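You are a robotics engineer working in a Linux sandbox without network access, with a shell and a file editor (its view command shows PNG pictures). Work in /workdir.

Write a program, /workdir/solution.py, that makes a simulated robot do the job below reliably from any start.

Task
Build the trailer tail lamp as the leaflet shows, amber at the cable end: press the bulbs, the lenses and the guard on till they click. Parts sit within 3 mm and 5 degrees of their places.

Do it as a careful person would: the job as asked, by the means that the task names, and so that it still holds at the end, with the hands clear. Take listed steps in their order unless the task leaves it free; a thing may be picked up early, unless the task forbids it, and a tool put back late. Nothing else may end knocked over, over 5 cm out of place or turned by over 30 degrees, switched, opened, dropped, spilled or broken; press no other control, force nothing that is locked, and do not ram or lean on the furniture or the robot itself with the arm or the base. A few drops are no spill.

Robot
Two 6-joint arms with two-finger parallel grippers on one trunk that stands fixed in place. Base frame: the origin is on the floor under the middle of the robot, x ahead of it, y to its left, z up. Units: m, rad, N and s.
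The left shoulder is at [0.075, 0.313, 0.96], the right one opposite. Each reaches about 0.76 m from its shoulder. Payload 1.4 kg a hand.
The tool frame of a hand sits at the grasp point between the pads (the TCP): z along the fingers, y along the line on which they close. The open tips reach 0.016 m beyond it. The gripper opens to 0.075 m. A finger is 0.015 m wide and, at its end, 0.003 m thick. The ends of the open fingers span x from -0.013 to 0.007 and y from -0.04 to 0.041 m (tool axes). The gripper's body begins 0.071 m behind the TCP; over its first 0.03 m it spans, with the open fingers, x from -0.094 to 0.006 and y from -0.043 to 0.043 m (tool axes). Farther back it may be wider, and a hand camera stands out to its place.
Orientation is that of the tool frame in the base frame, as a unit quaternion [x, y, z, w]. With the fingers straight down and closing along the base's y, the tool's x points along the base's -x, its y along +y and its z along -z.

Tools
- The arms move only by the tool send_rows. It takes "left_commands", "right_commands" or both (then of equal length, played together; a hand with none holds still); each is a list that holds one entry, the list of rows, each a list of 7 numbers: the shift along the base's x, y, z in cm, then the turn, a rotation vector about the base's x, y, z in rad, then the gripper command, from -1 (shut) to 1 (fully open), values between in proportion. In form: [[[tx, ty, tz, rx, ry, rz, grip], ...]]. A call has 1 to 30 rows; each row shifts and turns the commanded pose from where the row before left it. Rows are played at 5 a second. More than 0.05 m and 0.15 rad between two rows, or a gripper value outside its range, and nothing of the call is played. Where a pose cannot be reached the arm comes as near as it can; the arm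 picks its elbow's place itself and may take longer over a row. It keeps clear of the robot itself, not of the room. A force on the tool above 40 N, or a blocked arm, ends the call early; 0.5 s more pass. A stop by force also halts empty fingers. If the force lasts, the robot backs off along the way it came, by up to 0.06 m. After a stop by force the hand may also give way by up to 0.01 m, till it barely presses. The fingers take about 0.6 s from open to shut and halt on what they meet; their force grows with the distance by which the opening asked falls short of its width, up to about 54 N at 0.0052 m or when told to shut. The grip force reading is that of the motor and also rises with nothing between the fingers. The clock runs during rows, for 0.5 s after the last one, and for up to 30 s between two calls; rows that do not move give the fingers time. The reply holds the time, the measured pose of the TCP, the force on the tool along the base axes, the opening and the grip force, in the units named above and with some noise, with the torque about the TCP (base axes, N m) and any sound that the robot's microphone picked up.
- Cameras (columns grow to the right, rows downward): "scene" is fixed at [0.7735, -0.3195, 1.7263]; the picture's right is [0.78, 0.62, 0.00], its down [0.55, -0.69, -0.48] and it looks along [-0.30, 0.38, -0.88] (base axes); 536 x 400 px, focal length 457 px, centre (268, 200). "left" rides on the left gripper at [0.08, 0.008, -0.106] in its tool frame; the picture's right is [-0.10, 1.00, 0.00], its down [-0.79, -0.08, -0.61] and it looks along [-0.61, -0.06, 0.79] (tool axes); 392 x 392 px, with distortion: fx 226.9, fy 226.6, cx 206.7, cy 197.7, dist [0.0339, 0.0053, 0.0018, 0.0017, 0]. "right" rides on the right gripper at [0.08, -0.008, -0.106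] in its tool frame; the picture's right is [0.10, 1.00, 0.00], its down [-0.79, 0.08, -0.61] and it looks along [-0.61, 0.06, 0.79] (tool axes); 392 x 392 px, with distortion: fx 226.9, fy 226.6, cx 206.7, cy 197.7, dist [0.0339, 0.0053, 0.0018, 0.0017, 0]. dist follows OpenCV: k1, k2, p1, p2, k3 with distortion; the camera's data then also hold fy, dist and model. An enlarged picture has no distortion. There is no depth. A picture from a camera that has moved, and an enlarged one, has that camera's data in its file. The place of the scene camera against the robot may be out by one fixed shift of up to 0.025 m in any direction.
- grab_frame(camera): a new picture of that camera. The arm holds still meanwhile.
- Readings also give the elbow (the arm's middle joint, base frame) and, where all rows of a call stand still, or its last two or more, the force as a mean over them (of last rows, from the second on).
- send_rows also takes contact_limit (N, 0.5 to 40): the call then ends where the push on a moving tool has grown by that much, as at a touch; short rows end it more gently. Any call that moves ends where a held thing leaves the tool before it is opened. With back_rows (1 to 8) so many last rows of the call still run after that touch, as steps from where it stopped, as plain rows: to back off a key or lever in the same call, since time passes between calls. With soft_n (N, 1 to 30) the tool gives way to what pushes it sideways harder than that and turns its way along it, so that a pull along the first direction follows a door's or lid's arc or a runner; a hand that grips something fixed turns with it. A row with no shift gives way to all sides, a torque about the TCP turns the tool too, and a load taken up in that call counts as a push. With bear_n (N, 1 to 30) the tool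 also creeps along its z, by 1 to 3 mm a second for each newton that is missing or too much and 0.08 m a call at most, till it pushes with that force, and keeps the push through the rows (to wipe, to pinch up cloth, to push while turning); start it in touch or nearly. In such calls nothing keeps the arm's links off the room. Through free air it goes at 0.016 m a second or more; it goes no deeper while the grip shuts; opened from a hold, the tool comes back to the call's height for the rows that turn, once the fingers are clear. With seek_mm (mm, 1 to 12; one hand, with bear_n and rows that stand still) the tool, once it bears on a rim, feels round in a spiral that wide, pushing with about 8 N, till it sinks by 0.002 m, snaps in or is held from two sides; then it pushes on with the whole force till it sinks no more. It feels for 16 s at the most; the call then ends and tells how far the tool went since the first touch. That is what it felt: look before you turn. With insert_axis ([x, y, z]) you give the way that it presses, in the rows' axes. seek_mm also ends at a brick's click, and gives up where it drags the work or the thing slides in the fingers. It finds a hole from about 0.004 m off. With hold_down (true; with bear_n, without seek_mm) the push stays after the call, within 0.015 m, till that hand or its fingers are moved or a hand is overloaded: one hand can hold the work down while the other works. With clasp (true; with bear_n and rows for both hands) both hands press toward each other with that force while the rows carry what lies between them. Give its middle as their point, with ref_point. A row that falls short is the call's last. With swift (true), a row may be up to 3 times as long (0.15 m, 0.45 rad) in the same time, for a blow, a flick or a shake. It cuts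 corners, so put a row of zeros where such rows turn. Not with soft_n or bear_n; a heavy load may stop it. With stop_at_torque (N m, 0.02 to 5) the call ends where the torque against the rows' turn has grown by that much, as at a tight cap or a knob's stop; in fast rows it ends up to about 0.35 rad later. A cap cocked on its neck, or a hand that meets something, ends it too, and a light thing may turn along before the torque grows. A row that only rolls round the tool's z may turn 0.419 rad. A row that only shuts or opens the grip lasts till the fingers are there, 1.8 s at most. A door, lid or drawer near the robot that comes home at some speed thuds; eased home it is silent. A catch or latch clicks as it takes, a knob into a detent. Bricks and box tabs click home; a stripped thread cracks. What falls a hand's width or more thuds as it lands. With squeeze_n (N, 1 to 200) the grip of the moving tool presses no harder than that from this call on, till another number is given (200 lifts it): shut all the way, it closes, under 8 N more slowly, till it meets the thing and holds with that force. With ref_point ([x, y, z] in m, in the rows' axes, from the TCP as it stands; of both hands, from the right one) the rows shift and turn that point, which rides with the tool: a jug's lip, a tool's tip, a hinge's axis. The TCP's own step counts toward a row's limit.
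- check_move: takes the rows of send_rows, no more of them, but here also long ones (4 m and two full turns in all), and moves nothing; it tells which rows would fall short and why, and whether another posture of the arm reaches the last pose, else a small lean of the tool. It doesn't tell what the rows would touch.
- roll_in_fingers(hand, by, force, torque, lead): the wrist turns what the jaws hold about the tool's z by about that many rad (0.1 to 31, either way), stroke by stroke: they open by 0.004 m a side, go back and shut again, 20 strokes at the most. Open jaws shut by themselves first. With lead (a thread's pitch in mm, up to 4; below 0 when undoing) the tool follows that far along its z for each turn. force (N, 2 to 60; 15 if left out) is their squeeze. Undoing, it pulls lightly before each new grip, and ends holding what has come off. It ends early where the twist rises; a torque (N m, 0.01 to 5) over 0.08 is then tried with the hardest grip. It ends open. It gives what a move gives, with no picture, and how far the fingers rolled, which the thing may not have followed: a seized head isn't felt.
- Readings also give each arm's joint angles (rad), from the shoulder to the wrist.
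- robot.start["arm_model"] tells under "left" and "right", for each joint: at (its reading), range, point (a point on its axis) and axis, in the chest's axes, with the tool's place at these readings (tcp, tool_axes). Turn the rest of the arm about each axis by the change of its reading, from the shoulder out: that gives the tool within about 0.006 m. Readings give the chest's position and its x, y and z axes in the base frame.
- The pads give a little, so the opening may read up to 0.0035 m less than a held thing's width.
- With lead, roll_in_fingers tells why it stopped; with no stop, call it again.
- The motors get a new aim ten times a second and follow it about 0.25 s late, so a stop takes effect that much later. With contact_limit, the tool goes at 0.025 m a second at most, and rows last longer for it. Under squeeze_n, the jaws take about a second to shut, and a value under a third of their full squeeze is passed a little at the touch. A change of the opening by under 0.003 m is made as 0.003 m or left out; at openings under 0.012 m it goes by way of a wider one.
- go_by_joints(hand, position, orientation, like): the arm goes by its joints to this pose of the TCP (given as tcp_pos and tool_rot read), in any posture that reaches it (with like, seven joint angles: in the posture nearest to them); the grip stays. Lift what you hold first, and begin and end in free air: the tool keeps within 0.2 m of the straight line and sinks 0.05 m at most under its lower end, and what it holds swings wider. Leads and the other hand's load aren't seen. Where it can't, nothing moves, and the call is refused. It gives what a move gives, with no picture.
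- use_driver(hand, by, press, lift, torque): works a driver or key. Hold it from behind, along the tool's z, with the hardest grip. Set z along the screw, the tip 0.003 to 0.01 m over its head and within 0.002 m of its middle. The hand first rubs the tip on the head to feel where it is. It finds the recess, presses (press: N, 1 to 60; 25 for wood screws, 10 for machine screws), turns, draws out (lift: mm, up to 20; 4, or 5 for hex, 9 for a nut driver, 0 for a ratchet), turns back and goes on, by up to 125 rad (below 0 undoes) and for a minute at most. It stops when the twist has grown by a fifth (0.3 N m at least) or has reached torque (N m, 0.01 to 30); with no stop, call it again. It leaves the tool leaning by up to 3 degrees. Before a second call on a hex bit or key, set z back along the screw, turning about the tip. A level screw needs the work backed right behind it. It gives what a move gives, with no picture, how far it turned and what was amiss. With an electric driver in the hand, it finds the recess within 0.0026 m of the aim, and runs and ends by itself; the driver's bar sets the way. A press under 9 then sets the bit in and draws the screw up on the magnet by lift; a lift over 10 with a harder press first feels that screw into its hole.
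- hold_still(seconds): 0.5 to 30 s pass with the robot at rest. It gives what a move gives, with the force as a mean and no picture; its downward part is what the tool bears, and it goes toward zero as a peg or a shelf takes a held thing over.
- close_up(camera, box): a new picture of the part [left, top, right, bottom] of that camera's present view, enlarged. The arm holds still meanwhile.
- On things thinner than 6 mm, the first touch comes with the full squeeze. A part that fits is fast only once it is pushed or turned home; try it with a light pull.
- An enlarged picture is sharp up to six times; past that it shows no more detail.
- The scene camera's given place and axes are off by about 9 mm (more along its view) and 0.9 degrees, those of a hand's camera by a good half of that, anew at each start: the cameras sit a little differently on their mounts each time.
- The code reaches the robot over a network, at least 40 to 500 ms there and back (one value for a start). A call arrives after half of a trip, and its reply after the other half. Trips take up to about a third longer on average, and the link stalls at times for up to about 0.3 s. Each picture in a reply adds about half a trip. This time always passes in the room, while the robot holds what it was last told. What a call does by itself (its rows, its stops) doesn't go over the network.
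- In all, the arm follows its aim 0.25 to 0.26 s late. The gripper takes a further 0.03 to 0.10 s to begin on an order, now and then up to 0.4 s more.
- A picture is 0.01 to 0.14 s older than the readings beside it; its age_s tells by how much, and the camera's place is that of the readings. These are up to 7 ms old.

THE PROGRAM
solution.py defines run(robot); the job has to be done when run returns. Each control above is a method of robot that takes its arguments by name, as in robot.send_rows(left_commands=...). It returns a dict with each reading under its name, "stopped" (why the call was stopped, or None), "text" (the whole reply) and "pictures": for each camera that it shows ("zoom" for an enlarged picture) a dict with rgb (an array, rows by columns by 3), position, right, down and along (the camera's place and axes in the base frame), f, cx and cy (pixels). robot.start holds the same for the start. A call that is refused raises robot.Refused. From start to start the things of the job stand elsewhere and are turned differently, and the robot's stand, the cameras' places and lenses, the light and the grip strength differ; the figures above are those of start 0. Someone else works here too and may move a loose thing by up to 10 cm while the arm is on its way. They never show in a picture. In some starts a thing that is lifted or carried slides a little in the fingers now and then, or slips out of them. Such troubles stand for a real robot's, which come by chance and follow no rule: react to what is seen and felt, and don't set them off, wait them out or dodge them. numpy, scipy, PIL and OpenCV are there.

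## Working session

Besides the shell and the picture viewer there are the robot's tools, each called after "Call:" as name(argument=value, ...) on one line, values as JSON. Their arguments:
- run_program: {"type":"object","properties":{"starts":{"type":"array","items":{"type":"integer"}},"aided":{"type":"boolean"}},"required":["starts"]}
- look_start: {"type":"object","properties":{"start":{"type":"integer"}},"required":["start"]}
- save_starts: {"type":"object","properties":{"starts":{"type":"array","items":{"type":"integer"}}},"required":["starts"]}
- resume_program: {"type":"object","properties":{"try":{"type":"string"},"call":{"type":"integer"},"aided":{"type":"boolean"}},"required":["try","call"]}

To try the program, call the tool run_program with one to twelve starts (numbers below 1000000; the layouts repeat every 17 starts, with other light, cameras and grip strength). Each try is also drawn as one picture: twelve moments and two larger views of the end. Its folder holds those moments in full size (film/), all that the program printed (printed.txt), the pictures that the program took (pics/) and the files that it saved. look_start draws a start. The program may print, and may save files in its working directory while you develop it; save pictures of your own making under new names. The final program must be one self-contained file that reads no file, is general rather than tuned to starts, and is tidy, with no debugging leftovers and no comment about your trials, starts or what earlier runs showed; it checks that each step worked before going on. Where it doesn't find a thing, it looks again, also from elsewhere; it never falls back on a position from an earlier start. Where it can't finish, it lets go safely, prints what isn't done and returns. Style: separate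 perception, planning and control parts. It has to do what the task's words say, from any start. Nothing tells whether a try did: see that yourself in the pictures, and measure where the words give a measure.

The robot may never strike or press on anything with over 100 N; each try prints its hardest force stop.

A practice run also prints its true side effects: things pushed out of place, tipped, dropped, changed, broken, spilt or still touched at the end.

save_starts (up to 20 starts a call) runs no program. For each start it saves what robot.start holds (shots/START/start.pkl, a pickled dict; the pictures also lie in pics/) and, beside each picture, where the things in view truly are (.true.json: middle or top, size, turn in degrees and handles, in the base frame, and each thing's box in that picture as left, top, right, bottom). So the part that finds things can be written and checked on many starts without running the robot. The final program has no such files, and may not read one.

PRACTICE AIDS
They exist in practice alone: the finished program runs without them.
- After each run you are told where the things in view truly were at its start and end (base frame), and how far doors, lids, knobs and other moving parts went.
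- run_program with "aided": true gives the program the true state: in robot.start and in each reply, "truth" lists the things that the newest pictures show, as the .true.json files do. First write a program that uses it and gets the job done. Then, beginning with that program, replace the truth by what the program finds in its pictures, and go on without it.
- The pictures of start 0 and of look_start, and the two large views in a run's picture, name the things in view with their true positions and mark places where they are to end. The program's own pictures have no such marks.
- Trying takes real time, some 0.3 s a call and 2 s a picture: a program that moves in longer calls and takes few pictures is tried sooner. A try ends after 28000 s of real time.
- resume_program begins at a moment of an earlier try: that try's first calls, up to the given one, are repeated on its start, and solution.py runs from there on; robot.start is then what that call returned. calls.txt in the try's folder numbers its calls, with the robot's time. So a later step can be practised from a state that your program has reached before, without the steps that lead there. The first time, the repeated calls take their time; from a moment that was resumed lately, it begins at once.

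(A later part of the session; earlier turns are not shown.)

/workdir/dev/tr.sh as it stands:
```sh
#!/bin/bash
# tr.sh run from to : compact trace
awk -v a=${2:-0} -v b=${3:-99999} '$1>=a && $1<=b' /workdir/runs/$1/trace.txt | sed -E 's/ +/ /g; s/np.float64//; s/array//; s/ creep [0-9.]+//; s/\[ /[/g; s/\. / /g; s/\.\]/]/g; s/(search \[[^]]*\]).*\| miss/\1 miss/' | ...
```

```bash
cd /workdir; W=200 dev/tr.sh 057_start109 633 715 | head -70
```

```text
 633 INJECT lens [623.3 -536.9 866.9] housing [424.1 -260.1] w 0.0
 633 TRUTH [('amber lens', [0.38, -0.178, 0.785], 'tilt', 0), ('red lens', [0.487, -0.512, 0.763], 'tilt', 180), ('red lens', [0.38, -0.246, 0.785], 'tilt', 0)]
 633 !!! SETBACK the right arm was stopped: the held thing left the tool
 633 !!! LOST lens [623.3 -536.9 866.9]
 640 search [621 -524 760] miss [] cpu 3
 640 FETCH right cost 0.1 tilt 0 az -127 at [533 -490 740] w 56
 642 scene guard 0.82 [2 0.9 -0.3]
 644 fit lens sup 0.50 q 0.62 [-1.3 -4.9 2.5] [3 4 -16]
 644 fit lens sup 0.34 q 0.53 [2.6 -0.2 -0.5] [-2 3 26]
 644 fit lens sup 0.36 q 0.54 [-1 -4.9 -0.5] [-2 4 30]
 644 fit lens sup 0.48 q 0.62 [-5.1 -8.9 4.9] [0 -7 -55]
 644 fit lens sup 0.51 q 0.63 [-8.6 -14.3 2.6] [3 4 -18]
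 647 miss 0.6/8.1 0.5/-0.2 |
 647 fit lens sup 0.39 q 0.55 [-2.4 -3 1.3] [2 -4 9]
 647 fit lens sup 0.34 q 0.51 [3.7 3.9 -0.9] [-3 -0 21]
 647 fit lens sup 0.35 q 0.52 [0.1 -0.6 -0.8] [0 1 19]
 647 fit lens sup 0.47 q 0.61 [-3.9 -4.2 4.9] [-4 -2 -18]
 647 fit lens sup 0.46 q 0.61 [-7.5 -8.3 6.3] [-3 -8 -5]
 649 miss 0.8/1.0 |
 649 fit lens sup 0.44 q 0.58 [-2.1 -4.6 0.3] [-3 -3 -17]
 649 fit lens sup 0.44 q 0.58 [5 5.1 0.1] [-0 -1 -19]
 649 fit lens sup 0.38 q 0.55 [1.5 0.4 0.4] [1 -3 10]
 649 fit lens sup 0.43 q 0.59 [-3.5 -5.1 5.3] [-6 -5 -25]
 649 fit lens sup 0.48 q 0.61 [-7 -9.9 5.4] [-4 -7 -54]
 652 miss v 1.6/-0.1 1.6/-0.1
 652 shut 55.2
 654 fit lens sup 0.60 q 0.70 [0.6 0.4 1.1] [-14 -5 -3]
 654 fit lens sup 0.62 q 0.71 [0.8 0.7 1.7] [-17 -4 7]
 654 in hand [-1.2 0.3 1.2 15.7 9.9 -8.5]
 654 PUT right cost 0.0 tilt 0 az -89 at [425 -294 765] w 56
 656 scene guard 0.84 [2.3 1.1 -0.4]
 657 fit housing sup 0.88 q 0.43 [-0.3 0.1 0.2] [-0 -5 -1]
 658 fit lens sup 0.60 q 0.67 [-0 -0 0.2] [-8 4 -2]
 658 fit lens sup 0.59 q 0.66 [0.1 0.1 0.3] [-7 2 -2]
 658 in hand [-1.2 0.3 1.2 15.7 9.9 -8.5]
 661 miss 1.3/17.7(3,-1,12N) 2.3/16.1(-0,-1,20N)
 661 !!! SETBACK something is in the way of the right hand
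 667 search [575 -286 760] miss ['lensred'] cpu 3
 672 search [610 -338 760] miss ['lensred'] cpu 2
 672 PUT right cost 0.0 tilt 0 az -54 at [424 -294 765] w 56
 674 scene guard 0.84 [-0.6 -1.2 -0.9]
 675 fit housing sup 0.78 q 0.61 [0.3 -0 -0.5] [2 1 1]
 676 fit lens sup 0.42 q 0.60 [-0.7 0.9 -3.7] [2 24 2]
 676 fit lens sup 0.48 q 0.63 [-0.2 -0 -5.5] [8 31 -4]
 676 in hand [-1.2 0.3 1.2 15.7 9.9 -8.5]
 679 miss 2.0/24.3(1,-1,14N) 2.0/22.7(-2,-2,28N)
 679 !!! SETBACK something is in the way of the right hand
 684 search [576 -285 760] miss ['lensred'] cpu 3
 684 PUT right cost 0.0 tilt 0 az 65 at [425 -294 765] w 56
 684 ASIDE right cost 0.2 tilt 0 az -69 at [514 -10 740] w 56
 686 scene guard 0.85 [0.5 -1.4 -1.2]
 687 fit lens sup 0.54 q 0.66 [-0.5 0.7 -3.7] [8 24 2]
 687 fit lens sup 0.54 q 0.65 [0 -0 -4.9] [13 -15 3]
 687 in hand [-1.2 0.3 1.2 15.7 9.9 -8.5]
 692 miss 0.7/2.7 | v 0.4/12.9 0.3/12.6(-1,-1,6N) 0.3/12.0(-2,-2,7N) 0.3/12.0(-2,-2,7N)
 692 !!! SETBACK the place for the lens is taken
 697 search [576 -285 760] miss ['lensred'] cpu 4
 703 search [565 -227 760] miss ['lensred'] cpu 2
 703 PUT right cost 0.0 tilt 0 az 65 at [425 -294 765] w 56
 703 ASIDE right cost 0.3 tilt 0 az 140 at [514 -10 740] w 56
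 705 fit lens sup 0.46 q 0.64 [0.5 -0.3 -3.6] [-8 13 3]
 705 fit lens sup 0.55 q 0.69 [-0.1 0.6 -5.1] [28 -10 -8]
 705 in hand [-1.2 0.3 1.2 15.7 9.9 -8.5]
 710 miss 0.9/5.1 | v 0.4/13.5 0.4/13.2(1,1,6N) 0.3/12.6(0,1,9N) 0.3/12.6(0,1,9N)
 710 !!! SETBACK the place for the lens is taken
 715 search [576 -285 760] miss ['lensred'] cpu 1
```

```bash
cd /workdir; cat src/p3b_shapes.py src/p5b_scout.py
```

```text
# ======================================================================================================
# Perception, 2: the shapes of the parts and of the hand
# ======================================================================================================

# Colours, as their differences in redness, blueness and brightness from the bench.
METAL, PAPER, BLACK, ORANGE = (-0.1, 0.17, 0.0), (-0.08, 0.13, 0.05), (-0.1, 0.17, -0.25), (0.4, -0.3, -0.15)


@functools.lru_cache(maxsize=1)
def grain(size):
    """Faint noise, which keeps a blank part of a picture from matching anything."""
    return np.random.default_rng(0).normal(0, 0.02, size).astype(np.float32)


class Plan:
    """A coarse picture of a shape from above, painted from boxes: (x range, y range, colour)."""

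    def __init__(self, half_size, height, step, boxes):
        self.height, self.step = height, step
        xs, ys = (np.arange(-round(half / step), round(half / step) + 1) * step for half in half_size)
        self.image = np.zeros((len(ys), len(xs), 3), np.float32)
        for box_x, box_y, colour in boxes:
            cover_x, cover_y = (np.clip(np.minimum(v - low, high - v) / step + 0.5, 0, 1)
                                for v, (low, high) in ((xs, box_x), (ys, box_y)))
            self.image += np.outer(cover_y, cover_x)[..., None] * (colour - self.image)
        self.image = cv2.GaussianBlur(self.image, (0, 0), 1.0)

    @classmethod
    def spot(cls, radius, height, colour):
        side = (-0.85 * radius, 0.85 * radius)
        return cls((1.9 * radius, 1.9 * radius), height, radius / 5, [(side, side, colour)])

    def match(self, flat):
        return cv2.matchTemplate(flat + grain(flat.shape), self.image, cv2.TM_CCOEFF_NORMED)


class Rim:
    """A plan that is only a round edge, of any colour."""

    def __init__(self, radius, height):
        self.height, self.step = height, radius / 16
        y, x = np.mgrid[-20:21, -20:21]
        band, direction = np.exp(-0.5 * ((np.hypot(x, y) - 16) / 1.5) ** 2), np.arctan2(y, x)
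        self.image = np.float32(np.dstack([np.cos(2 * direction) * band, np.sin(2 * direction) * band]) / band.sum())

    def match(self, flat):
        return cv2.matchTemplate(np.dstack(edge_maps(flat, 0.015)[2:]), self.image, cv2.TM_CCORR)


class Shape:
    """What a kind of thing looks like; outline(eye) gives its edges as seen from a place in its own frame."""
    map = "colour"          # the picture's map in which they are sought
    contrast = 0.02         # the step in that map which counts as a clear edge
    yaws = (0.0,)           # the turns at which its plans are tried
    guesses = 16            # how many of their best matches are followed up
    height_doubt = 0.003    # how far a fit may move it up or down
    rests = (pose(),)       # the poses in which it is laid out on the bench
    falls = ()              # the ways in which it may lie after a fall, each a stack of poses
    perches = ()            # and those in which it may then stand on other things
    seat = 0.0              # the height of its origin in the housing's frame, once it is home
    in_well = ()            # the ways in which it may come to lie in a well, in the frame of its seat; upright first
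    feet = ((0, 0, 0),)     # the points that go first into its seat
    least_quality = 0.6     # of a fit that counts as a find

    @property
    def points(self):
        return np.concatenate([solid.points for solid in self.bulk])

    @property
    def bulk(self):
        """The room that a hand has to keep out of."""
        return self.solids

    def edge_doubt(self, points):
        """How far a glossy surface may move the edges at these points in or out."""
        return 0.0


class Housing(Shape):
    """Its origin is on the bench under the plate's middle; x runs away from the cable."""
    name, middle, size = "housing", (0, 0, 0.02), 0.2
    WELLS, PITCH = (-0.102, -0.034, 0.034, 0.102), 0.068
    FLOOR, SOCKET_TOP, RIM = 0.020, 0.032, 0.034
    CABLE = [*itertools.product((-0.195, -0.19, -0.185), (-0.0035, -0.002, 0, 0.002, 0.0035), [0.011])]
    SPINE = [(x, 0, 0.02) for x in np.linspace(-0.2, 0.16, 7)]
    map, contrast, least_quality = "grey", 0.03, 0.7
    yaws, rests = circle(72), (pose(), pose(rot_z(np.pi)))
    solids = ([Solid.box((-0.16, 0.16), (-0.047, 0.047), (0, 0.0195)),
               Solid.box((-0.2, -0.16), (-0.008, 0.008), (0, 0.018))]
              + [Solid.round([(0.0322, 0), (0.0322, 0.0335)], x) for x in WELLS]
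              + [Solid.box((s * 0.1384, s * 0.1536), (-0.027, 0.027), (0, 0.0315)) for s in (-1, 1)])
    plans = [Plan((0.19, 0.065), 0.024, 0.004,
                  [((-0.16, 0.16), (-0.047, 0.047), BLACK)]
                  + [((x - 0.022, x + 0.022), (-0.043, -0.034), PAPER) for x in WELLS]
                  + [((x - 0.009, x + 0.009), (-0.009, 0.009), METAL) for x in WELLS])]

    def outline(self, eye):
        labels = [oblong((x - 0.022, x + 0.022), (-0.043, -0.034), 0.0201, (10, 4), -1) for x in self.WELLS]
        plate = oblong((-0.16, 0.16), (-0.047, 0.047), 0.016, (40, 10), 1)
        towards = unit(eye - plate[:, :3])
        side_on = (towards * plate[:, 6:9]).sum(1)
        plate[side_on > 0, 2] = 0.003
        plate = plate[(side_on > -0.9 * towards[:, 2]) & (side_on < 0)]
        top = oblong((-0.156, 0.156), (-0.043, 0.043), self.FLOOR, (30, 8), 1)
        towards = unit(eye - top[:, :3])
        top = top[(towards * top[:, 6:9]).sum(1) < -1.1 * towards[:, 2]]
        low = unhidden(np.concatenate(labels + [plate, top]), self.solids[2:], eye)
        sockets = [np.r_[ring(0.011, self.SOCKET_TOP, 24, -1, x), ring(0.0078, 0.0313, 16, 1, x)] for x in self.WELLS]
        rims = [np.r_[facing(ring(0.0322, self.RIM, 28, -1, x), eye, -0.1), facing(ring(0.0287, self.RIM, 28, 1, x), eye, -0.1)]
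                for x in self.WELLS]
        return np.concatenate([low] + rims + sockets)


class Block(Shape):
    """The cork block for the bulbs. Its origin is on the bench under its middle; x runs along it."""
    name, middle, size = "block", (0, 0, 0.018), 0.13
    HOLES = (-0.084, -0.028, 0.028, 0.084)
    HOLE_FLOOR, TOP = 0.005, 0.018
    yaws, guesses = circle(90)[:45], 12
    solids = [Solid.box((-0.106, 0.106), (-0.022, 0.022), (0, TOP)),
              Solid.box((-0.126, 0.126), (-0.011, 0.011), (0, 0.003)),
              Solid.box((-0.121, 0.121), (-0.005, 0.005), (0, 0.006))]
    plans = [Plan((0.135, 0.032), TOP, 0.003,
                  [((-0.126, 0.126), (-0.011, 0.011), METAL), ((-0.106, 0.106), (-0.022, 0.022), (0.04, 0, -0.06))]
                  + [((x - 0.007, x + 0.007), (-0.007, 0.007), (0, 0.08, -0.3)) for x in HOLES])]

    def outline(self, eye):
        tabs = unhidden(oblong((-0.126, 0.126), (-0.011, 0.011), 0.002, (56, 5)), self.solids[:1], eye)
        return np.concatenate([oblong((-0.106, 0.106), (-0.022, 0.022), self.TOP, (24, 6)), tabs[np.abs(tabs[:, 0]) > 0.106]]
                              + [ring(0.0076, self.TOP, 16, 0, x) for x in self.HOLES])


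class Leaflet(Shape):
    """Its origin is the middle of its face's lower edge; y runs to its back."""
    name, middle, size = "leaflet", (0, 0, 0), 0.3
    FACE = [(-0.21, 0, 0.002), (0.21, 0, 0.002), (0.21, 0.153, 0.265), (-0.21, 0.153, 0.265)]
    contrast, yaws, guesses, least_quality = 0.03, circle(90), 3, 0.7
    solids = [Solid(FACE + [(-0.21, 0.193, 0), (0.21, 0.193, 0)])]
    plans = [Plan((0.24, 0.035), 0.0, 0.005, [((-0.21, 0.21), (0, 0.035), PAPER)])]

    def outline(self, eye):
        return np.concatenate([line(self.FACE[k - 1], self.FACE[k], n) for k, n in enumerate((20, 40, 20))])


# Sections of a finger in the tool frame: z, the x of its back edge, and its thickness.
FINGER = np.array([(0.016, -0.013, 0.003), (0, -0.0215, 0.006), (-0.02, -0.037, 0.01), (-0.041, -0.054, 0.02),
                   (-0.054, -0.096, 0.029), (-0.07, -0.096, 0.029)])
FINGER_FRONT = 0.007
PALM = Solid.box((-0.098, 0.007), (-0.047, 0.047), (-0.105, -0.064))
TRUNK = [Solid.box((-0.08, 0.16), (-0.44, 0.44), (0.8, 0.85)), Solid.box((-0.08, 0.01), (-0.035, 0.035), (0.85, 1.6)),
         *(Solid.box((x - 0.04, x + 0.04), (y - 0.04, y + 0.04), (0.85, 1.0)) for x, y, _ in ARM_FOOT.values())]


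def hand_solids(width, margin=0.0015):
    """The gripper's body and its fingers, in the tool frame."""
    return [PALM] + [Solid([(x, side * (width / 2 + y), z + margin) for z, back, thick in FINGER[pair]
                            for x in (back, FINGER_FRONT + margin) for y in (-margin, thick + margin)])
                     for side in (-1, 1) for pair in ([0, 2], [2, 3], [3, 4, 5])]


def arm_solids(model, q):
    """An arm's links, the motor that stands out from its wrist, and its hand, roughly."""
    joints, axes, tcp = skeleton(model.side, q + model.offsets(q))
    hand = apply(tcp, [(-0.03, 0, -0.06), (0.06, 0, -0.11), (0, 0, -0.02)])
    ends = apply(model.foot, np.array([*joints[1:5], joints[4] - 0.06 * axes[4], joints[4], *hand]))
    return [Solid(np.r_[a + 0.05 * CORNERS, b + 0.05 * CORNERS]) for a, b in zip(ends, ends[1:])]



# ======================================================================================================
# Control, 2: getting about, and looking
# ======================================================================================================

class Scout:
    """Takes one arm at a time about the bench, and keeps track of what stands where."""

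    def __init__(self, robot):
        self.robot, self.bench = robot, Bench()
        self.arms = {side: Arm(robot, side) for side in SIDES}
        self.planner = Planner(self.bench, {side: arm.model for side, arm in self.arms.items()})
        self.lookouts = []      # the places from which the bench has been searched
        self.overlooked = None  # the housing's pose, if it has just been found anew
        self.scene_pose = given_pose(robot.start["pictures"]["scene"])
        self.scene_credit = 0   # how many more alarms the scene camera may raise; none till it is located

    def travel(self, arm, goal):
        """Takes an arm to a posture, with the other one parked."""
        for other in self.arms.values():
            if other is not arm:
                self.park(other)
        self.move(arm, goal)

    def park(self, arm):
        if joint_distance(arm.q, PARKED[arm.side]) > 0.15:
            self.move(arm, PARKED[arm.side])

    def move(self, arm, goal):
        waypoints = [goal]
        if self.bench.housing:
            waypoints = route(self.planner.relief(), arm.model, arm.q, goal, arm.width, arm.load_points)
        if waypoints is None:
            raise Setback(f"there is no free way for the {arm.side} arm")
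        arm.follow(waypoints)

    def trunk_solids(self, arm):
        return [solid.placed(arm.model.foot) for solid in TRUNK]

    def robot_solids(self, but=None):
        return self.trunk_solids(but or self.arms["left"]) + [solid for arm in self.arms.values() if arm is not but
                                                              for solid in arm_solids(arm.model, arm.q)]

    def scene_view(self, picture):
        view = View(picture)
        view.locate(self.scene_pose @ inverse(given_pose(self.robot.start["pictures"]["scene"])) @ view.given)
        return view

    def overview(self):
        """The scene camera's whole view, with both arms out of it."""
        for arm in self.arms.values():
            self.park(arm)
        return self.scene_view(mosaic(self.robot, "scene", 3))

    def survey(self):
        """Finds the housing, and whatever else the scene camera shows."""
        view = self.overview()
        fit = find_housing(view, (0.45, 0), 0.55)
        if fit is None:
            return self.sweep_for_housing()
        self.bench.move_housing(fit.pose)
        correction = self.bench.housing.pose @ inverse(fit.pose)
        self.scene_pose, self.scene_credit = correction @ self.scene_pose, 10
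        view.locate(correction @ view.pose)
        self.bench.search(view, self.bench.housing.middle, 0.62, self.robot_solids())

    def guard_has_moved(self, arm):
        """Checks on the guard, which is tall and easily upset, if the hand is near it. In doubt, it is sought anew."""
        bench, posture = self.bench, arm.q + arm.lag
        guard = next((part for part in bench.parts_near(arm.tcp[:3, 3], 0.24) if part.shape is GUARD), None)
        if guard is None or not self.scene_credit:
            return False
        whole, solids = self.scene_view(self.robot.start["pictures"]["scene"]), self.robot_solids() + bench.solids(but=[guard])
        if whole.shows(apply(guard.pose, GUARD.points), solids).mean() < 0.25:
            return False
        view = self.scene_view(close_up(self.robot, "scene", whole, guard.middle, 0.17))
        starts = spun(guard.pose, guard.middle, np.linspace(-0.04, 0.04, 3))
        if best_fit(view, GUARD, starts, 0.015, [0.01] * 3 + [0.02, 0.02, 0.1], solids).support > 0.57:
            return False
        view = self.overview()
        bench.lose(guard)
        bench.search(view, guard.middle, 0.2, self.robot_solids())
        self.hunt([GUARD], most_looks=5)
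        self.scene_credit -= 1
        if not any(np.abs(apply(inverse(guard.pose) @ found.pose, GUARD.feet)[:, 1]).max() < 0.012
                   and gap(found.pose, guard.pose)[0] < 0.015 for found in bench.stock(GUARD)):
            return True
        self.travel(arm, posture)
        return False

    def sweep_for_housing(self):
        """Looks for the housing with each hand in turn, high above the bench."""
        for azimuth, arm in itertools.product((0.0, -0.6, 0.6), self.arms.values()):
            self.travel(arm, np.r_[azimuth, PARKED[arm.side][1:]])
            fit = find_housing(arm.fine_view(), ARM_FOOT[arm.side] + rot_z(azimuth) @ (0.4, 0, 0), 0.35)
            if fit:
                return self.bench.move_housing(fit.pose)
        raise Setback("the housing was not found")

    def overlook_housing(self, arm):
        """Finds the housing anew, from high above it: the view and the fit."""
        housing, used = self.bench.housing, []
        points = apply(housing.pose, HOUSING.SPINE)
        for _ in range(3):
            choice = self.planner.viewpoint(points, np.array([1, 1, 1, 2, 1, 1, 1]), [arm.side], used)
            if choice:
                self.travel(arm, choice[1])
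                view = arm.fine_view()
                fit = find_housing(view, housing.middle, 0.2, self.bench.mounted(), [housing.pose])
                if fit:
                    return view, fit
                used.append(view.eye)
        raise Setback(f"the {arm.side} hand does not see the housing")

    def calibrate(self, arm):
        """Learns where an arm's hand and camera truly are, from pictures of the housing."""
        def learn(view, fit):
            if fit.support > 0.5:
                model.learn(view.q, bench.housing.pose, view.from_world @ fit.pose, fit.covariance)
            return view, fit

        model, bench = arm.model, self.bench
        other = next(each.model for each in self.arms.values() if each is not arm)
        model.forget(other)
        known, (view, fit) = bench.housing.pose, self.overlook_housing(arm)
        if gap(fit.pose, known)[0] > 0.07:
            bench.move_housing(fit.pose)
        sightings, starts = [learn(view, fit)], bench.housing.pose @ pose(rot_z(np.linspace(-0.08, 0.08, 5)))
        for q in self.planner.sighting_postures(arm.side, arm.q, 10):
            self.travel(arm, q)
            view = arm.view()
            fit = best_fit(view, HOUSING, starts, 0.03, [0.02] * 3 + [0.08] * 3, bench.solids(but=[bench.housing]))
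            sightings.append(learn(view, fit))
        views, fits = zip(*sightings)
        counted = count_wells(views, fits)
        if counted is not fits:
            model.forget(other)
            bench.move_housing(counted[0].pose if gap(counted[0].pose, known)[0] > 0.07 else known)
            for view, fit in zip(views, counted):
                learn(view, fit)
        if model.agreeing() < 7:
            bench.move_housing(known)
            raise Setback(f"the {arm.side} hand's pictures of the housing disagree")
        model.ready = True
        if not other.ready:
            other.forget(model)

    def hunt(self, shapes, most_looks=15):
        """Looks about, mostly with the hands' cameras, till nothing of these shapes is missing.

        Only the first few looks are spent on the leaflet, and on kinds of which some finds are in doubt.
        """
        for count in range(most_looks):
            early = count < 4
            missing = [shape for shape, _ in self.bench.missing(SURE * early) if shape in shapes and (shape is not LEAFLET or early)]
            if not missing:
                break
            if count == 1:
                self.search_tops([shape for shape in missing if shape.in_well])
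            elif count == 5:
                self.bench.search(self.overview(), self.bench.housing.middle, 0.62, self.robot_solids())
            else:
                chances = self.planner.chances(dict.fromkeys(missing))
                for arm, view, middle in self.lookouts_on(SEARCH_GRID, chances, 1):
                    self.bench.search(view, middle, 0.35, self.robot_solids(but=arm))
                self.bench.looks += 0.2 * (chances > 0.5 * chances.max())

    def lookouts_on(self, points, weights, count):
        """Looks at weighted points from up to count places. For each: the arm, its view, and the middle of what it is aimed at."""
        for _ in range(count):
            choice = self.planner.viewpoint(points, weights, used=self.lookouts[-8:])
            if choice:
                side, q, middle = choice
                arm = self.arms[side]
                if not arm.model.ready:
                    self.calibrate(arm)
                self.travel(arm, q)
                view = arm.fine_view()
                self.lookouts.append(view.eye)
                yield arm, view, middle

    def search_tops(self, shapes):
        """Looks from three sides for a part of one of these shapes that may have fallen on the housing or the block."""
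        bench = self.bench
        part = next((part for part in reversed(bench.lost) if part.shape in shapes and part.is_aloft), None)
        if part:
            points = np.concatenate([apply(top.pose, np.linspace((-0.1, 0, 0.04), (0.1, 0, 0.04), 7)) for top in bench.tops()])
            weights = np.exp(-flat_distance(points, part.middle) / 0.07)
            views = [view for _, view, _ in self.lookouts_on(points, weights, 3)]
            bench.search_tops(views, part.shape, np.average(points, 0, weights))

    def look_at_housing(self, arm):
        """The housing's pose as this hand sees it from where it is; None if it had to go and find it anew.

        If it has just been found anew and is still not made out from here, that find has to do.
        """
        bench = self.bench
        fit = bench.refit_housing(arm.view(), Thing(arm.load.part.shape, arm.tcp @ inverse(arm.load.tcp)).solids if arm.load else [])
        seen = fit.pose if fit.support > 0.45 else self.overlooked
        self.overlooked = self.overlook_housing(arm)[1].pose if seen is None else None
        bench.move_housing(self.overlooked if seen is None else seen)
        return seen

    def is_hidden(self, arm, part):
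        """Whether the trunk or another thing stands between a hand's camera and a part."""
        points, eye = part.middle + 0.01 * CORNERS, arm.model.camera(arm.q)[:3, 3]
        solids = [solid for solid in self.trunk_solids(arm) + self.bench.screens(part) if not solid.holds(part.middle, 0.003)]
        return np.any([solid.hides(points, eye) for solid in solids], 0).mean() > 0.5

    def look_at(self, arm, part, reach=0.018):
        """A part's pose and colour as this hand sees them, near where it is known to be; None if it is not there."""
        def fit_near(m):
            starts = spun(m, apply(m, shape.middle), np.unique(np.linspace(-swing, swing, 7)))
            return best_fit(view, shape, starts, reach, spread, solids, 0.0007, 0.04)

        shape, lying = part.shape, abs(part.pose[2, 2]) < 0.9
        on_top = shape is not GUARD and part.is_aloft       # there it is easily mistaken
        view = arm.close_view(part.middle, 1.2 * shape.size + reach)
        reach, swing = (min(reach, 0.25 * shape.size), 0) if on_top else (reach, 0.08 if shape is GUARD else 0.6 * lying)
        spread = (0.008, 0.008, min(0.0025, 3 * shape.height_doubt), 0.01, 0.01, 0.1)
        solids = self.trunk_solids(arm)[:1] + self.bench.screens(part)
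        fit = fit_near(part.pose)
        if fit.quality < 0.8 and shape is not GUARD and not on_top:    # it may point another way, or be nearer or farther
            nearer = np.outer((-0.012, -0.006, 0.006, 0.012), unit((view.eye - part.middle) * (1, 1, 0)))
            others = spun(part.pose, part.middle, circle(6)[1:]) if lying else shifted(part.pose, nearer)
            other = max(map(fit_near, others), key=lambda each: each.quality)
            fit = other if other.quality > fit.quality + 0.03 else fit
        if fit.quality < 0.55 and fit.support < 0.6:
            return None
        return seen_as(view, shape, fit)

    def look_in_well(self, arm, bulb, seat):
        """The pose of a bulb that has been put on a seat, as this hand sees it."""
        upright, *others = parts_in_well(arm.close_view(seat[:3, 3], 0.08), BULB, seat, self.bench.screens(bulb))
        best = max(others, key=lambda each: each.quality)
        return best.pose if best.quality > upright.quality + 0.1 else upright.pose

    def look_in_hand(self, arm):
        """Measures how the load sits between the fingers. Once that is known, only a plain change counts."""
        load, tcp = arm.load, arm.tcp
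        shape, expected = load.part.shape, tcp @ inverse(load.tcp)
        view = arm.close_view(apply(expected, shape.middle), 1.2 * shape.size + 0.008)
        fit, changed = part_in_hand(view, shape, expected, tcp, load.firm, self.bench.solids())
        if changed or fit.support > 0.5 and not load.measured:
            load.tcp, load.measured = inverse(fit.pose) @ tcp, True
        if np.greater(gap(load.tcp, load.hold.tcp), (0.005, 0.15)).any():
            load.hold = Hold(load.tcp, load.hold.width, load.hold.opening)
```

```bash
cd /workdir; cat src/p3c_parts.py src/p5a_arm.py
```

```text
def lying(height, tilt, count):
    """The poses of a round part on its side, with its origin at this height."""
    return pose(rot_z(circle(count)) @ rot_y(-tilt), UP * height)


def upside_down(height):
    return pose(rot_y(np.pi), [UP * height])


def leaning(degrees, out, up, count):
    """The poses of a round part that leans any way, with its origin so far out that way and so far up."""
    return pose(rot_z(circle(count))) @ pose(rot_y(np.radians(degrees)), (out, 0, up))


def tumbled(middle, heights):
    """For each height of its middle, the poses of a round part that is any way up."""
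    turns = np.concatenate([leaning(lean, 0, 0, 1 + int(19 * np.sin(np.radians(lean)))) for lean in range(0, 181, 18)])
    return [pose(at=UP * height) @ turns @ pose(at=np.negative(middle)) for height in heights]


class Reflector(Shape):
    """Its origin is in the middle of its foot."""
    name, middle, size = "reflector", (0, 0, 0.011), 0.026
    RADIUS, HEIGHT = 0.023, 0.022
    seat, least_quality = 0.018, 0.5
    solids = [Solid.round([(RADIUS, 0), (RADIUS, HEIGHT)])]
    plans = [Rim(0.022, HEIGHT), Plan.spot(RADIUS, 0.016, METAL)]
    falls = (upside_down(HEIGHT), lying(RADIUS, np.pi / 2, 24))
    in_well, perches = (leaning(0, 0, 0, 1),), tumbled(middle, (0.028, 0.048))

    def outline(self, eye):
        hole, rim, foot = ring(0.0114, 0.001, 24), ring(self.RADIUS, self.HEIGHT, 48), ring(self.RADIUS, 0, 32)
        sides = silhouette([(self.RADIUS, 0), (self.RADIUS, self.HEIGHT)], eye, 0.002)
        sides = sides[(np.abs(sides[:, 5]) > 0.9) & (abs(unit(eye)[2]) < 0.55)]
        if eye[2] < 0:
            return np.r_[foot, hole, facing(rim, eye), sides]
        if eye[2] < self.HEIGHT + 0.003:
            return np.r_[facing(foot, eye), facing(rim, eye), sides]
        through = hole[:, :3] + (eye - hole[:, :3]) * self.HEIGHT / eye[2]
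        return np.r_[rim, ring(0.0211, self.HEIGHT, 48), facing(foot, eye), hole[np.hypot(*through.T[:2]) < 0.02], sides]


class Lens(Shape):
    """Its origin is in the middle of its foot."""
    name, middle, size = "lens", (0, 0, 0.023), 0.036
    RADIUS, HEIGHT = 0.028, 0.046
    PROFILE = [(0.028, 0), (0.028, 0.0296), (0.0269, 0.0344), (0.0238, 0.0402), (0.0179, 0.046)]
    seat, contrast = 0.022, 0.015
    solids = [Solid.round(PROFILE)]
    plans = [Plan.spot(0.03, 0.024, colour) for colour in (ORANGE, PAPER)]
    falls = (upside_down(HEIGHT), lying(RADIUS, np.pi / 2, 24))
    in_well, perches = (leaning(0, 0, 0.003, 1),), tumbled(middle, (0.04, 0.064))

    def outline(self, eye):
        end = ring(*self.PROFILE[-1], 32) if eye[2] > self.HEIGHT else facing(ring(*self.PROFILE[0], 32), eye)
        return np.r_[silhouette(self.PROFILE, eye, 0.002), end]

    def edge_doubt(self, points):
        return 0.0003


class Bulb(Shape):
    """Its origin is in the middle of its globe; z runs from the cap to the crown."""
    name, middle, size = "bulb", (0, 0, 0), 0.029
    RADIUS, FOOT, NECK, LEAN = 0.012, -0.028, -0.0108, np.radians(79)
    CAP = [(0.0035, FOOT), (0.00725, -0.0249), (0.00725, NECK)]
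    GLOBE = [(0.00725, NECK), (0.0114, -0.0032), (0.012, 0.001), (0.0112, 0.0063), (0.008, 0.0103), (0.004, 0.012)]
    seat, height_doubt, least_quality, feet = 0.046, 0.0005, 0.62, ((0, 0, FOOT),)
    solids = [Solid.round(CAP), Solid.round(GLOBE)]
    plans = [Plan.spot(0.012, 0.021, colour) for colour in (ORANGE, PAPER)]
    rests = (pose(at=UP * (Block.HOLE_FLOOR - FOOT)), *lying(RADIUS, LEAN, 24))
    # With the cap up on an edge, or standing on its crown.
    falls = (lying(RADIUS, np.radians(112), 24), lying(RADIUS, np.radians(135), 24), upside_down(RADIUS))
    in_well = (leaning(0, 0, 0.0025, 1), leaning(20, 0.007, 0.003, 16), leaning(38, 0.012, 0.003, 16),
               leaning(62, 0.012, 0.002, 24), leaning(80, 0.008, -0.001, 24), leaning(105, 0.003, -0.002, 24))
    perches = (lying(RADIUS + 0.019, LEAN, 24), lying(RADIUS + 0.019, np.radians(112), 24))

    def outline(self, eye):
        """The cap is also seen through the glass."""
        globe, collar = silhouette(self.GLOBE, eye, 0.001), facing(ring(*self.CAP[-1], 32), eye, 0.3)
        return np.r_[unhidden(globe[globe[:, 2] > self.NECK + 0.001], self.solids[:1], eye),
                     silhouette(self.CAP, eye, 0.0008), unhidden(collar, self.solids[1:], eye)]

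    def edge_doubt(self, points):
        return 0.0004 * (points[:, 2] > self.NECK + 0.0005)


class Guard(Shape):
    """Its origin is on the bench under its middle; x runs along it."""
    name, middle, size = "guard", (0, 0, 0.057), 0.16
    HEIGHT, UNDERSIDE, END, CHAMFER = 0.062, 0.0522, 0.146, 0.0008
    feet = ((-END, 0, 0), (END, 0, 0))
    seat, yaws, guesses, least_quality = 0.018, circle(120)[:60], 4, 0.66
    perches = [pose(rot_z(np.linspace(-0.12, 0.12, 9)) @ rot_y(pitch), UP * height)
               for height, pitch in ((0.016, 0), (0.03, 0), (0.01, -0.065), (0.01, 0.065), (0.016, -0.11), (0.016, 0.11))]
    solids = ([Solid.box((x - 0.0025, x + 0.0025), (-0.022, 0.022), (0, 0.062)) for x in (-0.146, 0.146)]
              + [Solid.box((-0.146, 0.146), (s * 0.019, s * 0.022), (0.054, 0.062)) for s in (-1, 1)]
              + [Solid.box((x - 0.003, x + 0.003), (-0.019, 0.019), (0.054, 0.062)) for x in (-0.068, 0, 0.068)])
    bulk = [Solid.box((x, x + 0.033), (-0.022, 0.022), (0, 0.062)) for x in np.linspace(-0.1485, 0.1155, 9)]
    plans = [Plan((0.16, 0.036), HEIGHT - 0.003, 0.0025,
                  [((-0.146, 0.146), (y - 0.002, y + 0.002), METAL) for y in (-0.0205, 0.0205)]
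                  + [((x - 0.003, x + 0.003), (-0.022, 0.022), METAL) for x in (-0.146, -0.068, 0, 0.068, 0.146)])]

    def bar_edges(self, middle, half, eye_across, eye_height):
        """Where a bar shows edges, across it and in height: at both sides of its top, and below if it is seen askew."""
        side, slant = np.copysign(1, eye_across - middle), abs(eye_across - middle) / max(eye_height - self.HEIGHT, 1e-6)
        inset, drop = (self.CHAMFER, 0) if slant > 1 else (0, self.CHAMFER)
        edges = [(middle + side * half, self.HEIGHT - self.CHAMFER), (middle - side * (half - inset), self.HEIGHT - drop)]
        return edges + [(middle + side * (half - inset), self.UNDERSIDE + drop)] * int(slant > 0.25)

    def outline(self, eye):
        edges = [line((-0.143, y, z), (0.143, y, z), 30)
                 for middle in (-0.0205, 0.0205) for y, z in self.bar_edges(middle, 0.0016, *eye[1:])]
        edges += [line((x, -0.019, z), (x, 0.019, z), 8)
                  for middle in (-0.068, 0, 0.068) for x, z in self.bar_edges(middle, 0.003, *eye[::2])]
        for middle in (-self.END, self.END):
            near = middle + 0.0026 * np.sign(eye[0] - middle)
            edges += [line((x, -0.022, z), (x, 0.022, z), 8) for x, z in self.bar_edges(middle, 0.003, *eye[::2])[:2]]
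            edges += [line((near, y, 0), (near, y, self.UNDERSIDE), 12) for y in (-0.022, 0.022)]
            edges.append(line((near, -0.022, 0), (near, 0.022, 0), 12))
        return unhidden(np.concatenate(edges), self.solids, eye)


HOUSING, BLOCK, LEAFLET = Housing(), Block(), Leaflet()
REFLECTOR, LENS, BULB, GUARD = Reflector(), Lens(), Bulb(), Guard()



# ======================================================================================================
# Control, 1: one arm
# ======================================================================================================

FINGERTIPS = [(0, 0, FINGER[0, 0])]


class Setback(Exception):
    """A step did not work; it may be tried again."""


class Blocked(Setback):
    """The hand has come down on something that was not known to be there."""


@dataclass
class Load:
    part: Thing
    hold: Hold          # as the planner takes it to be
    tcp: np.ndarray     # in the part's frame, as last seen
    firm: bool          # whether the hold is good enough to fit the part
    measured: bool = False  # whether it has been seen since it last touched anything
    refusals: int = 0   # how often it would not go in, held like this


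def mosaic(robot, camera, count):
    """A camera's whole view, put together from count x count enlarged parts."""
    size = np.array(robot.start["pictures"][camera]["rgb"].shape[1::-1])
    tile = size / count + 2
    corners = [np.array(cell) / (count - 1) * (size - tile) for cell in itertools.product(range(count), repeat=2)]
    boxes = [[int(round(v)) for v in (*corner, *corner + tile)] for corner in corners]
    return stitch([robot.close_up(camera=camera, box=box)["pictures"]["zoom"] for box in boxes])


def close_up(robot, camera, whole, centre, radius):
    """An enlarged picture of a ball about centre; whole is the camera's present view, or one taken from the same place."""
    half = np.clip(radius * whole.scale(centre), whole.size[1] / 12, whole.size[1] / 2)
    middle = np.clip(whole.project(centre), half, whole.size - half)
    return robot.close_up(camera=camera, box=[int(round(v)) for v in (*middle - half, *middle + half)])["pictures"]["zoom"]


class Arm:
    """Moves one arm to true poses, closing the loop on its readings, and takes its pictures."""
    # The joints come to rest where expected only if each has just moved one way, against its friction and its play.
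    RUN_UP = 0.026      # the way down that does this for the joints that bear the weight
    SWAY = np.array([0.02, 0, 0, 0, 0.03, 0.03])     # the turns that do it for the others
    STIFFNESS = np.array([80, 80, 80, 15, 10, 10])  # of the joints, in N m per rad
    HARDEST_PUSH = 35.0

    def __init__(self, robot, side):
        self.robot, self.side = robot, side
        self.lag = np.zeros(6)      # how far the joints stay short of their command on the way down
        self.load, self.grip, self.clicks = None, 1.0, 0
        self.read(robot.start)
        self.command = forward(side, self.q)
        self.model = ArmModel(side, inverse(self.command) @ given_pose(robot.start["pictures"][side]))

    def read(self, reply):
        """Takes in a reply's readings; the joint angles are refined by the finer reading of the TCP."""
        azimuth, shoulder, _, elbow, pitch, yaw, roll = reply[self.side + "_joint angles"]
        mirror = -1 if self.side == "left" else 1
        q = np.array([mirror * azimuth, shoulder, elbow, pitch, -mirror * (np.pi / 2 - yaw), mirror * roll])
        points, axes, tcp = skeleton(self.side, q)
        jacobian = np.r_[np.cross(axes, tcp[:3, 3] - points).T / 0.0001, axes.T / 0.0008, np.eye(6) / 0.0007]
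        turn = Rotation.from_quat(reply[self.side + "_tool_rot"]).as_matrix() @ tcp[:3, :3].T
        error = np.r_[(reply[self.side + "_tcp_pos"] - tcp[:3, 3]) / 0.0001, rot_log(turn) / 0.0008, np.zeros(6)]
        self.q, self.width = q + np.linalg.lstsq(jacobian, error, rcond=None)[0], reply[self.side + "_width"]
        self.force = np.array(reply[self.side + "_contact_force"])
        self.clicks += any(word in str(reply.get("heard")) for word in ("snap", "click"))

    @property
    def tcp(self):
        return self.model.tcp(self.q)

    @property
    def load_points(self):
        return apply(inverse(self.load.tcp), self.load.part.shape.points) if self.load else NO_LOAD

    def send(self, poses, **options):
        """Plays commanded poses, given in the frame of the readings. The rows are rounded as the robot rounds them."""
        rows, last = [], self.command
        for m in poses:
            for parts in range(int(np.divide(gap(m, last), (0.045, 0.14)).max()) + 1, 0, -1):
                shift, turn = np.round(np.divide([m[:3, 3] - last[:3, 3], rot_log(m[:3, :3] @ last[:3, :3].T)], parts), 4)
                last = pose(rot_exp(turn) @ last[:3, :3], last[:3, 3] + shift)
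                rows.append(([float(v) for v in (*shift * 100, *turn, self.grip)], last))
        for first in range(0, len(rows), 30):
            batch = rows[first:first + 30]
            reply = self.robot.send_rows(**{self.side + "_commands": [[row for row, _ in batch]]}, **options)
            self.read(reply)
            if reply["stopped"] or "out of reach" in reply["text"]:
                self.command = forward(self.side, self.q)
                raise Setback(f"the {self.side} arm was stopped: {reply['stopped'] or 'out of reach'}")
            self.command = batch[-1][1]

    def drive(self, postures):
        """Goes through postures, a row for each, and gives the arm time to come to rest."""
        if not np.isfinite(postures).all():
            raise Setback(f"the {self.side} arm does not reach that far")
        poses = forward(self.side, np.clip(postures, JOINT_LOW + 0.002, JOINT_HIGH - 0.002))
        self.send([*poses, *[poses[-1]] * 3])

    def follow(self, waypoints):
        """Goes through joint waypoints, easing in and out."""
        corners = np.array([self.q, *waypoints])
        lengths = np.r_[0, np.cumsum(joint_distance(corners[1:], corners[:-1]) + 1e-6)]
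        t = np.linspace(0, 1, int(lengths[-1] / 0.1) + 3)[1:]
        marks = lengths[-1] * (0.5 * t + 0.25 * (1 - np.cos(np.pi * t)))
        path = np.array([np.interp(marks, lengths, joint) for joint in corners.T]).T
        self.drive(np.r_[path + np.outer(1 - t, self.lag) + np.outer(t, self.SWAY),
                         corners[-1] + np.outer((1, 0.7, 0.4, 0.15, 0), self.SWAY)])
        self.lag = np.clip(corners[-1] - self.q, -0.06, 0.06)

    def glide(self, tcp, *heights, step=0.004):
        """Goes from height to height on the way up from a working pose."""
        marks = [np.linspace(a, b, int(abs(b - a) / step) + 2)[1:] for a, b in zip(heights, heights[1:])]
        self.drive(self.model.joints(lifted(self.model, tcp, np.concatenate([heights[:1], *marks]))) + self.lag)

    def miss(self, tcp, points):
        """How far points that ride with the hand are from where they would be at this pose: sideways, and above."""
        errors = apply(self.tcp, points) - apply(tcp, points)
        return np.hypot(*errors.T[:2]).max(), errors[:, 2].mean()

    def settle(self, tcp, height, points, tolerance):
        """Comes down to a height above a working pose, again and again, till the points are in their places."""
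        goal = lifted(self.model, tcp, height)
        way = self.model.joints(lifted(self.model, tcp, height + self.RUN_UP * np.r_[0.5, 1, np.linspace(1, 0, 8)]))
        reach = flat_distance(goal[:3, 3], ARM_FOOT[self.side])
        way = way[-1] + (way - way[-1]) * np.interp(reach, (0.42, 0.6), (1, 2))     # friction grows with the load
        sway = np.where(way[1] - way[-1] < -0.005, -self.SWAY, self.SWAY)
        sway[1] = min(0, way[-1, 1] - way[1, 1] - 0.05)     # near full stretch the shoulder hardly turns on the way down
        way += np.outer((0.5, 1, 1, 0.75, 0.5, 0.25, 0, 0, 0, 0), sway)
        lag, before = self.lag, np.inf
        for attempt, gain in enumerate((1.0, 0.7, 0.6, 0.5, 0.5, 0.5, 0.5, 0.5, 0.5, 0.5)):
            self.drive(way + self.lag)
            sideways, above = self.miss(goal, points)
            if max(sideways, abs(above) / 3) < tolerance * max(1, attempt / 3):
                return
            if above > max(0.006, 0.7 * before) and self.force[2] > 8:
                self.lag = lag
                self.glide(tcp, height, RISE)
                raise Blocked(f"something is in the way of the {self.side} hand")
            self.lag, before = np.clip(self.lag - gain * (self.q - way[-1]), -0.1, 0.1), abs(above)
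        raise Setback(f"the {self.side} hand does not come to rest where it should")

    def lower(self, tcp, start, end, points, drift=np.inf):
        """Goes down from one height to another, and on till the points are there, are borne, or drift off sideways."""
        self.glide(tcp, start, end, step=0.003)
        goal, depth = lifted(self.model, tcp, end), end
        for _ in range(3):
            sideways, above = self.miss(goal, points)
            if not 0.001 < above < 0.016 or sideways > drift or depth < end - 0.008:
                break
            self.glide(tcp, depth, depth - min(above, 0.005), step=0.002)
            depth -= min(above, 0.005)
        return self.miss(goal, points)

    def shares(self, point):
        """How far each joint has to be sent beyond its place for each newton with which a point of the hand is to push.

        A command that just went deeper would also push sideways.
        """
        joints, axes, read = skeleton(self.side, self.q)
        return np.cross(axes, apply(read, point) - joints) / self.STIFFNESS[:, None]

    def drag(self, tcp, shift):
        """Bears lightly on what is under the fingertips, and goes by shift."""
        way = self.model.joints(shifted(tcp, np.outer(np.r_[0, 0, 0, np.linspace(0, 1, 8)], shift)))
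        self.drive(way + self.lag - self.shares(FINGERTIPS[0]) @ (3 * UP))

    def push(self, tcp, point):
        """Pushes straight down with a point that rides with the hand, ever harder till there is a click; then eases off."""
        start, clicks, force, shares = backward(self.side, self.command), self.clicks, np.zeros(3), self.shares(point)
        while self.clicks == clicks and np.linalg.norm(self.force) < self.HARDEST_PUSH and force[2] > -40:
            drift = apply(self.tcp, point) - apply(tcp, point)
            if drift[2] < -0.012 or np.hypot(*drift[:2]) > 0.007:
                break
            force -= np.r_[np.clip(400 * drift[:2], -1, 1), 2.5]
            self.drive([start + shares @ force])
        self.drive(start + np.outer(np.linspace(1, 0, 6), shares @ force))

    def relax(self):
        """Takes the command back to where the arm is."""
        self.drive([self.q + self.lag])

    def open(self, width):
        self.grip = float(np.clip(2 * width / FULL_OPENING - 1, -1, 1))
        self.send([self.command])

    def shut(self, squeeze):
        self.grip = -1.0
        self.send([self.command], squeeze_n=squeeze)

    def as_view(self, picture):
        blinds = [solid.placed(inverse(self.model.mount)) for solid in hand_solids(self.width)]
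        return View(picture, self.model, self.q, blinds)

    def view(self):
        return self.as_view(self.robot.grab_frame(camera=self.side)["pictures"][self.side])

    def fine_view(self):
        return self.as_view(mosaic(self.robot, self.side, 2))

    def close_view(self, centre, radius):
        whole = self.as_view(self.robot.start["pictures"][self.side])
        if radius * whole.scale(centre) > whole.size[1] / 2:
            return self.fine_view()
        return self.as_view(close_up(self.robot, self.side, whole, centre, radius))
```

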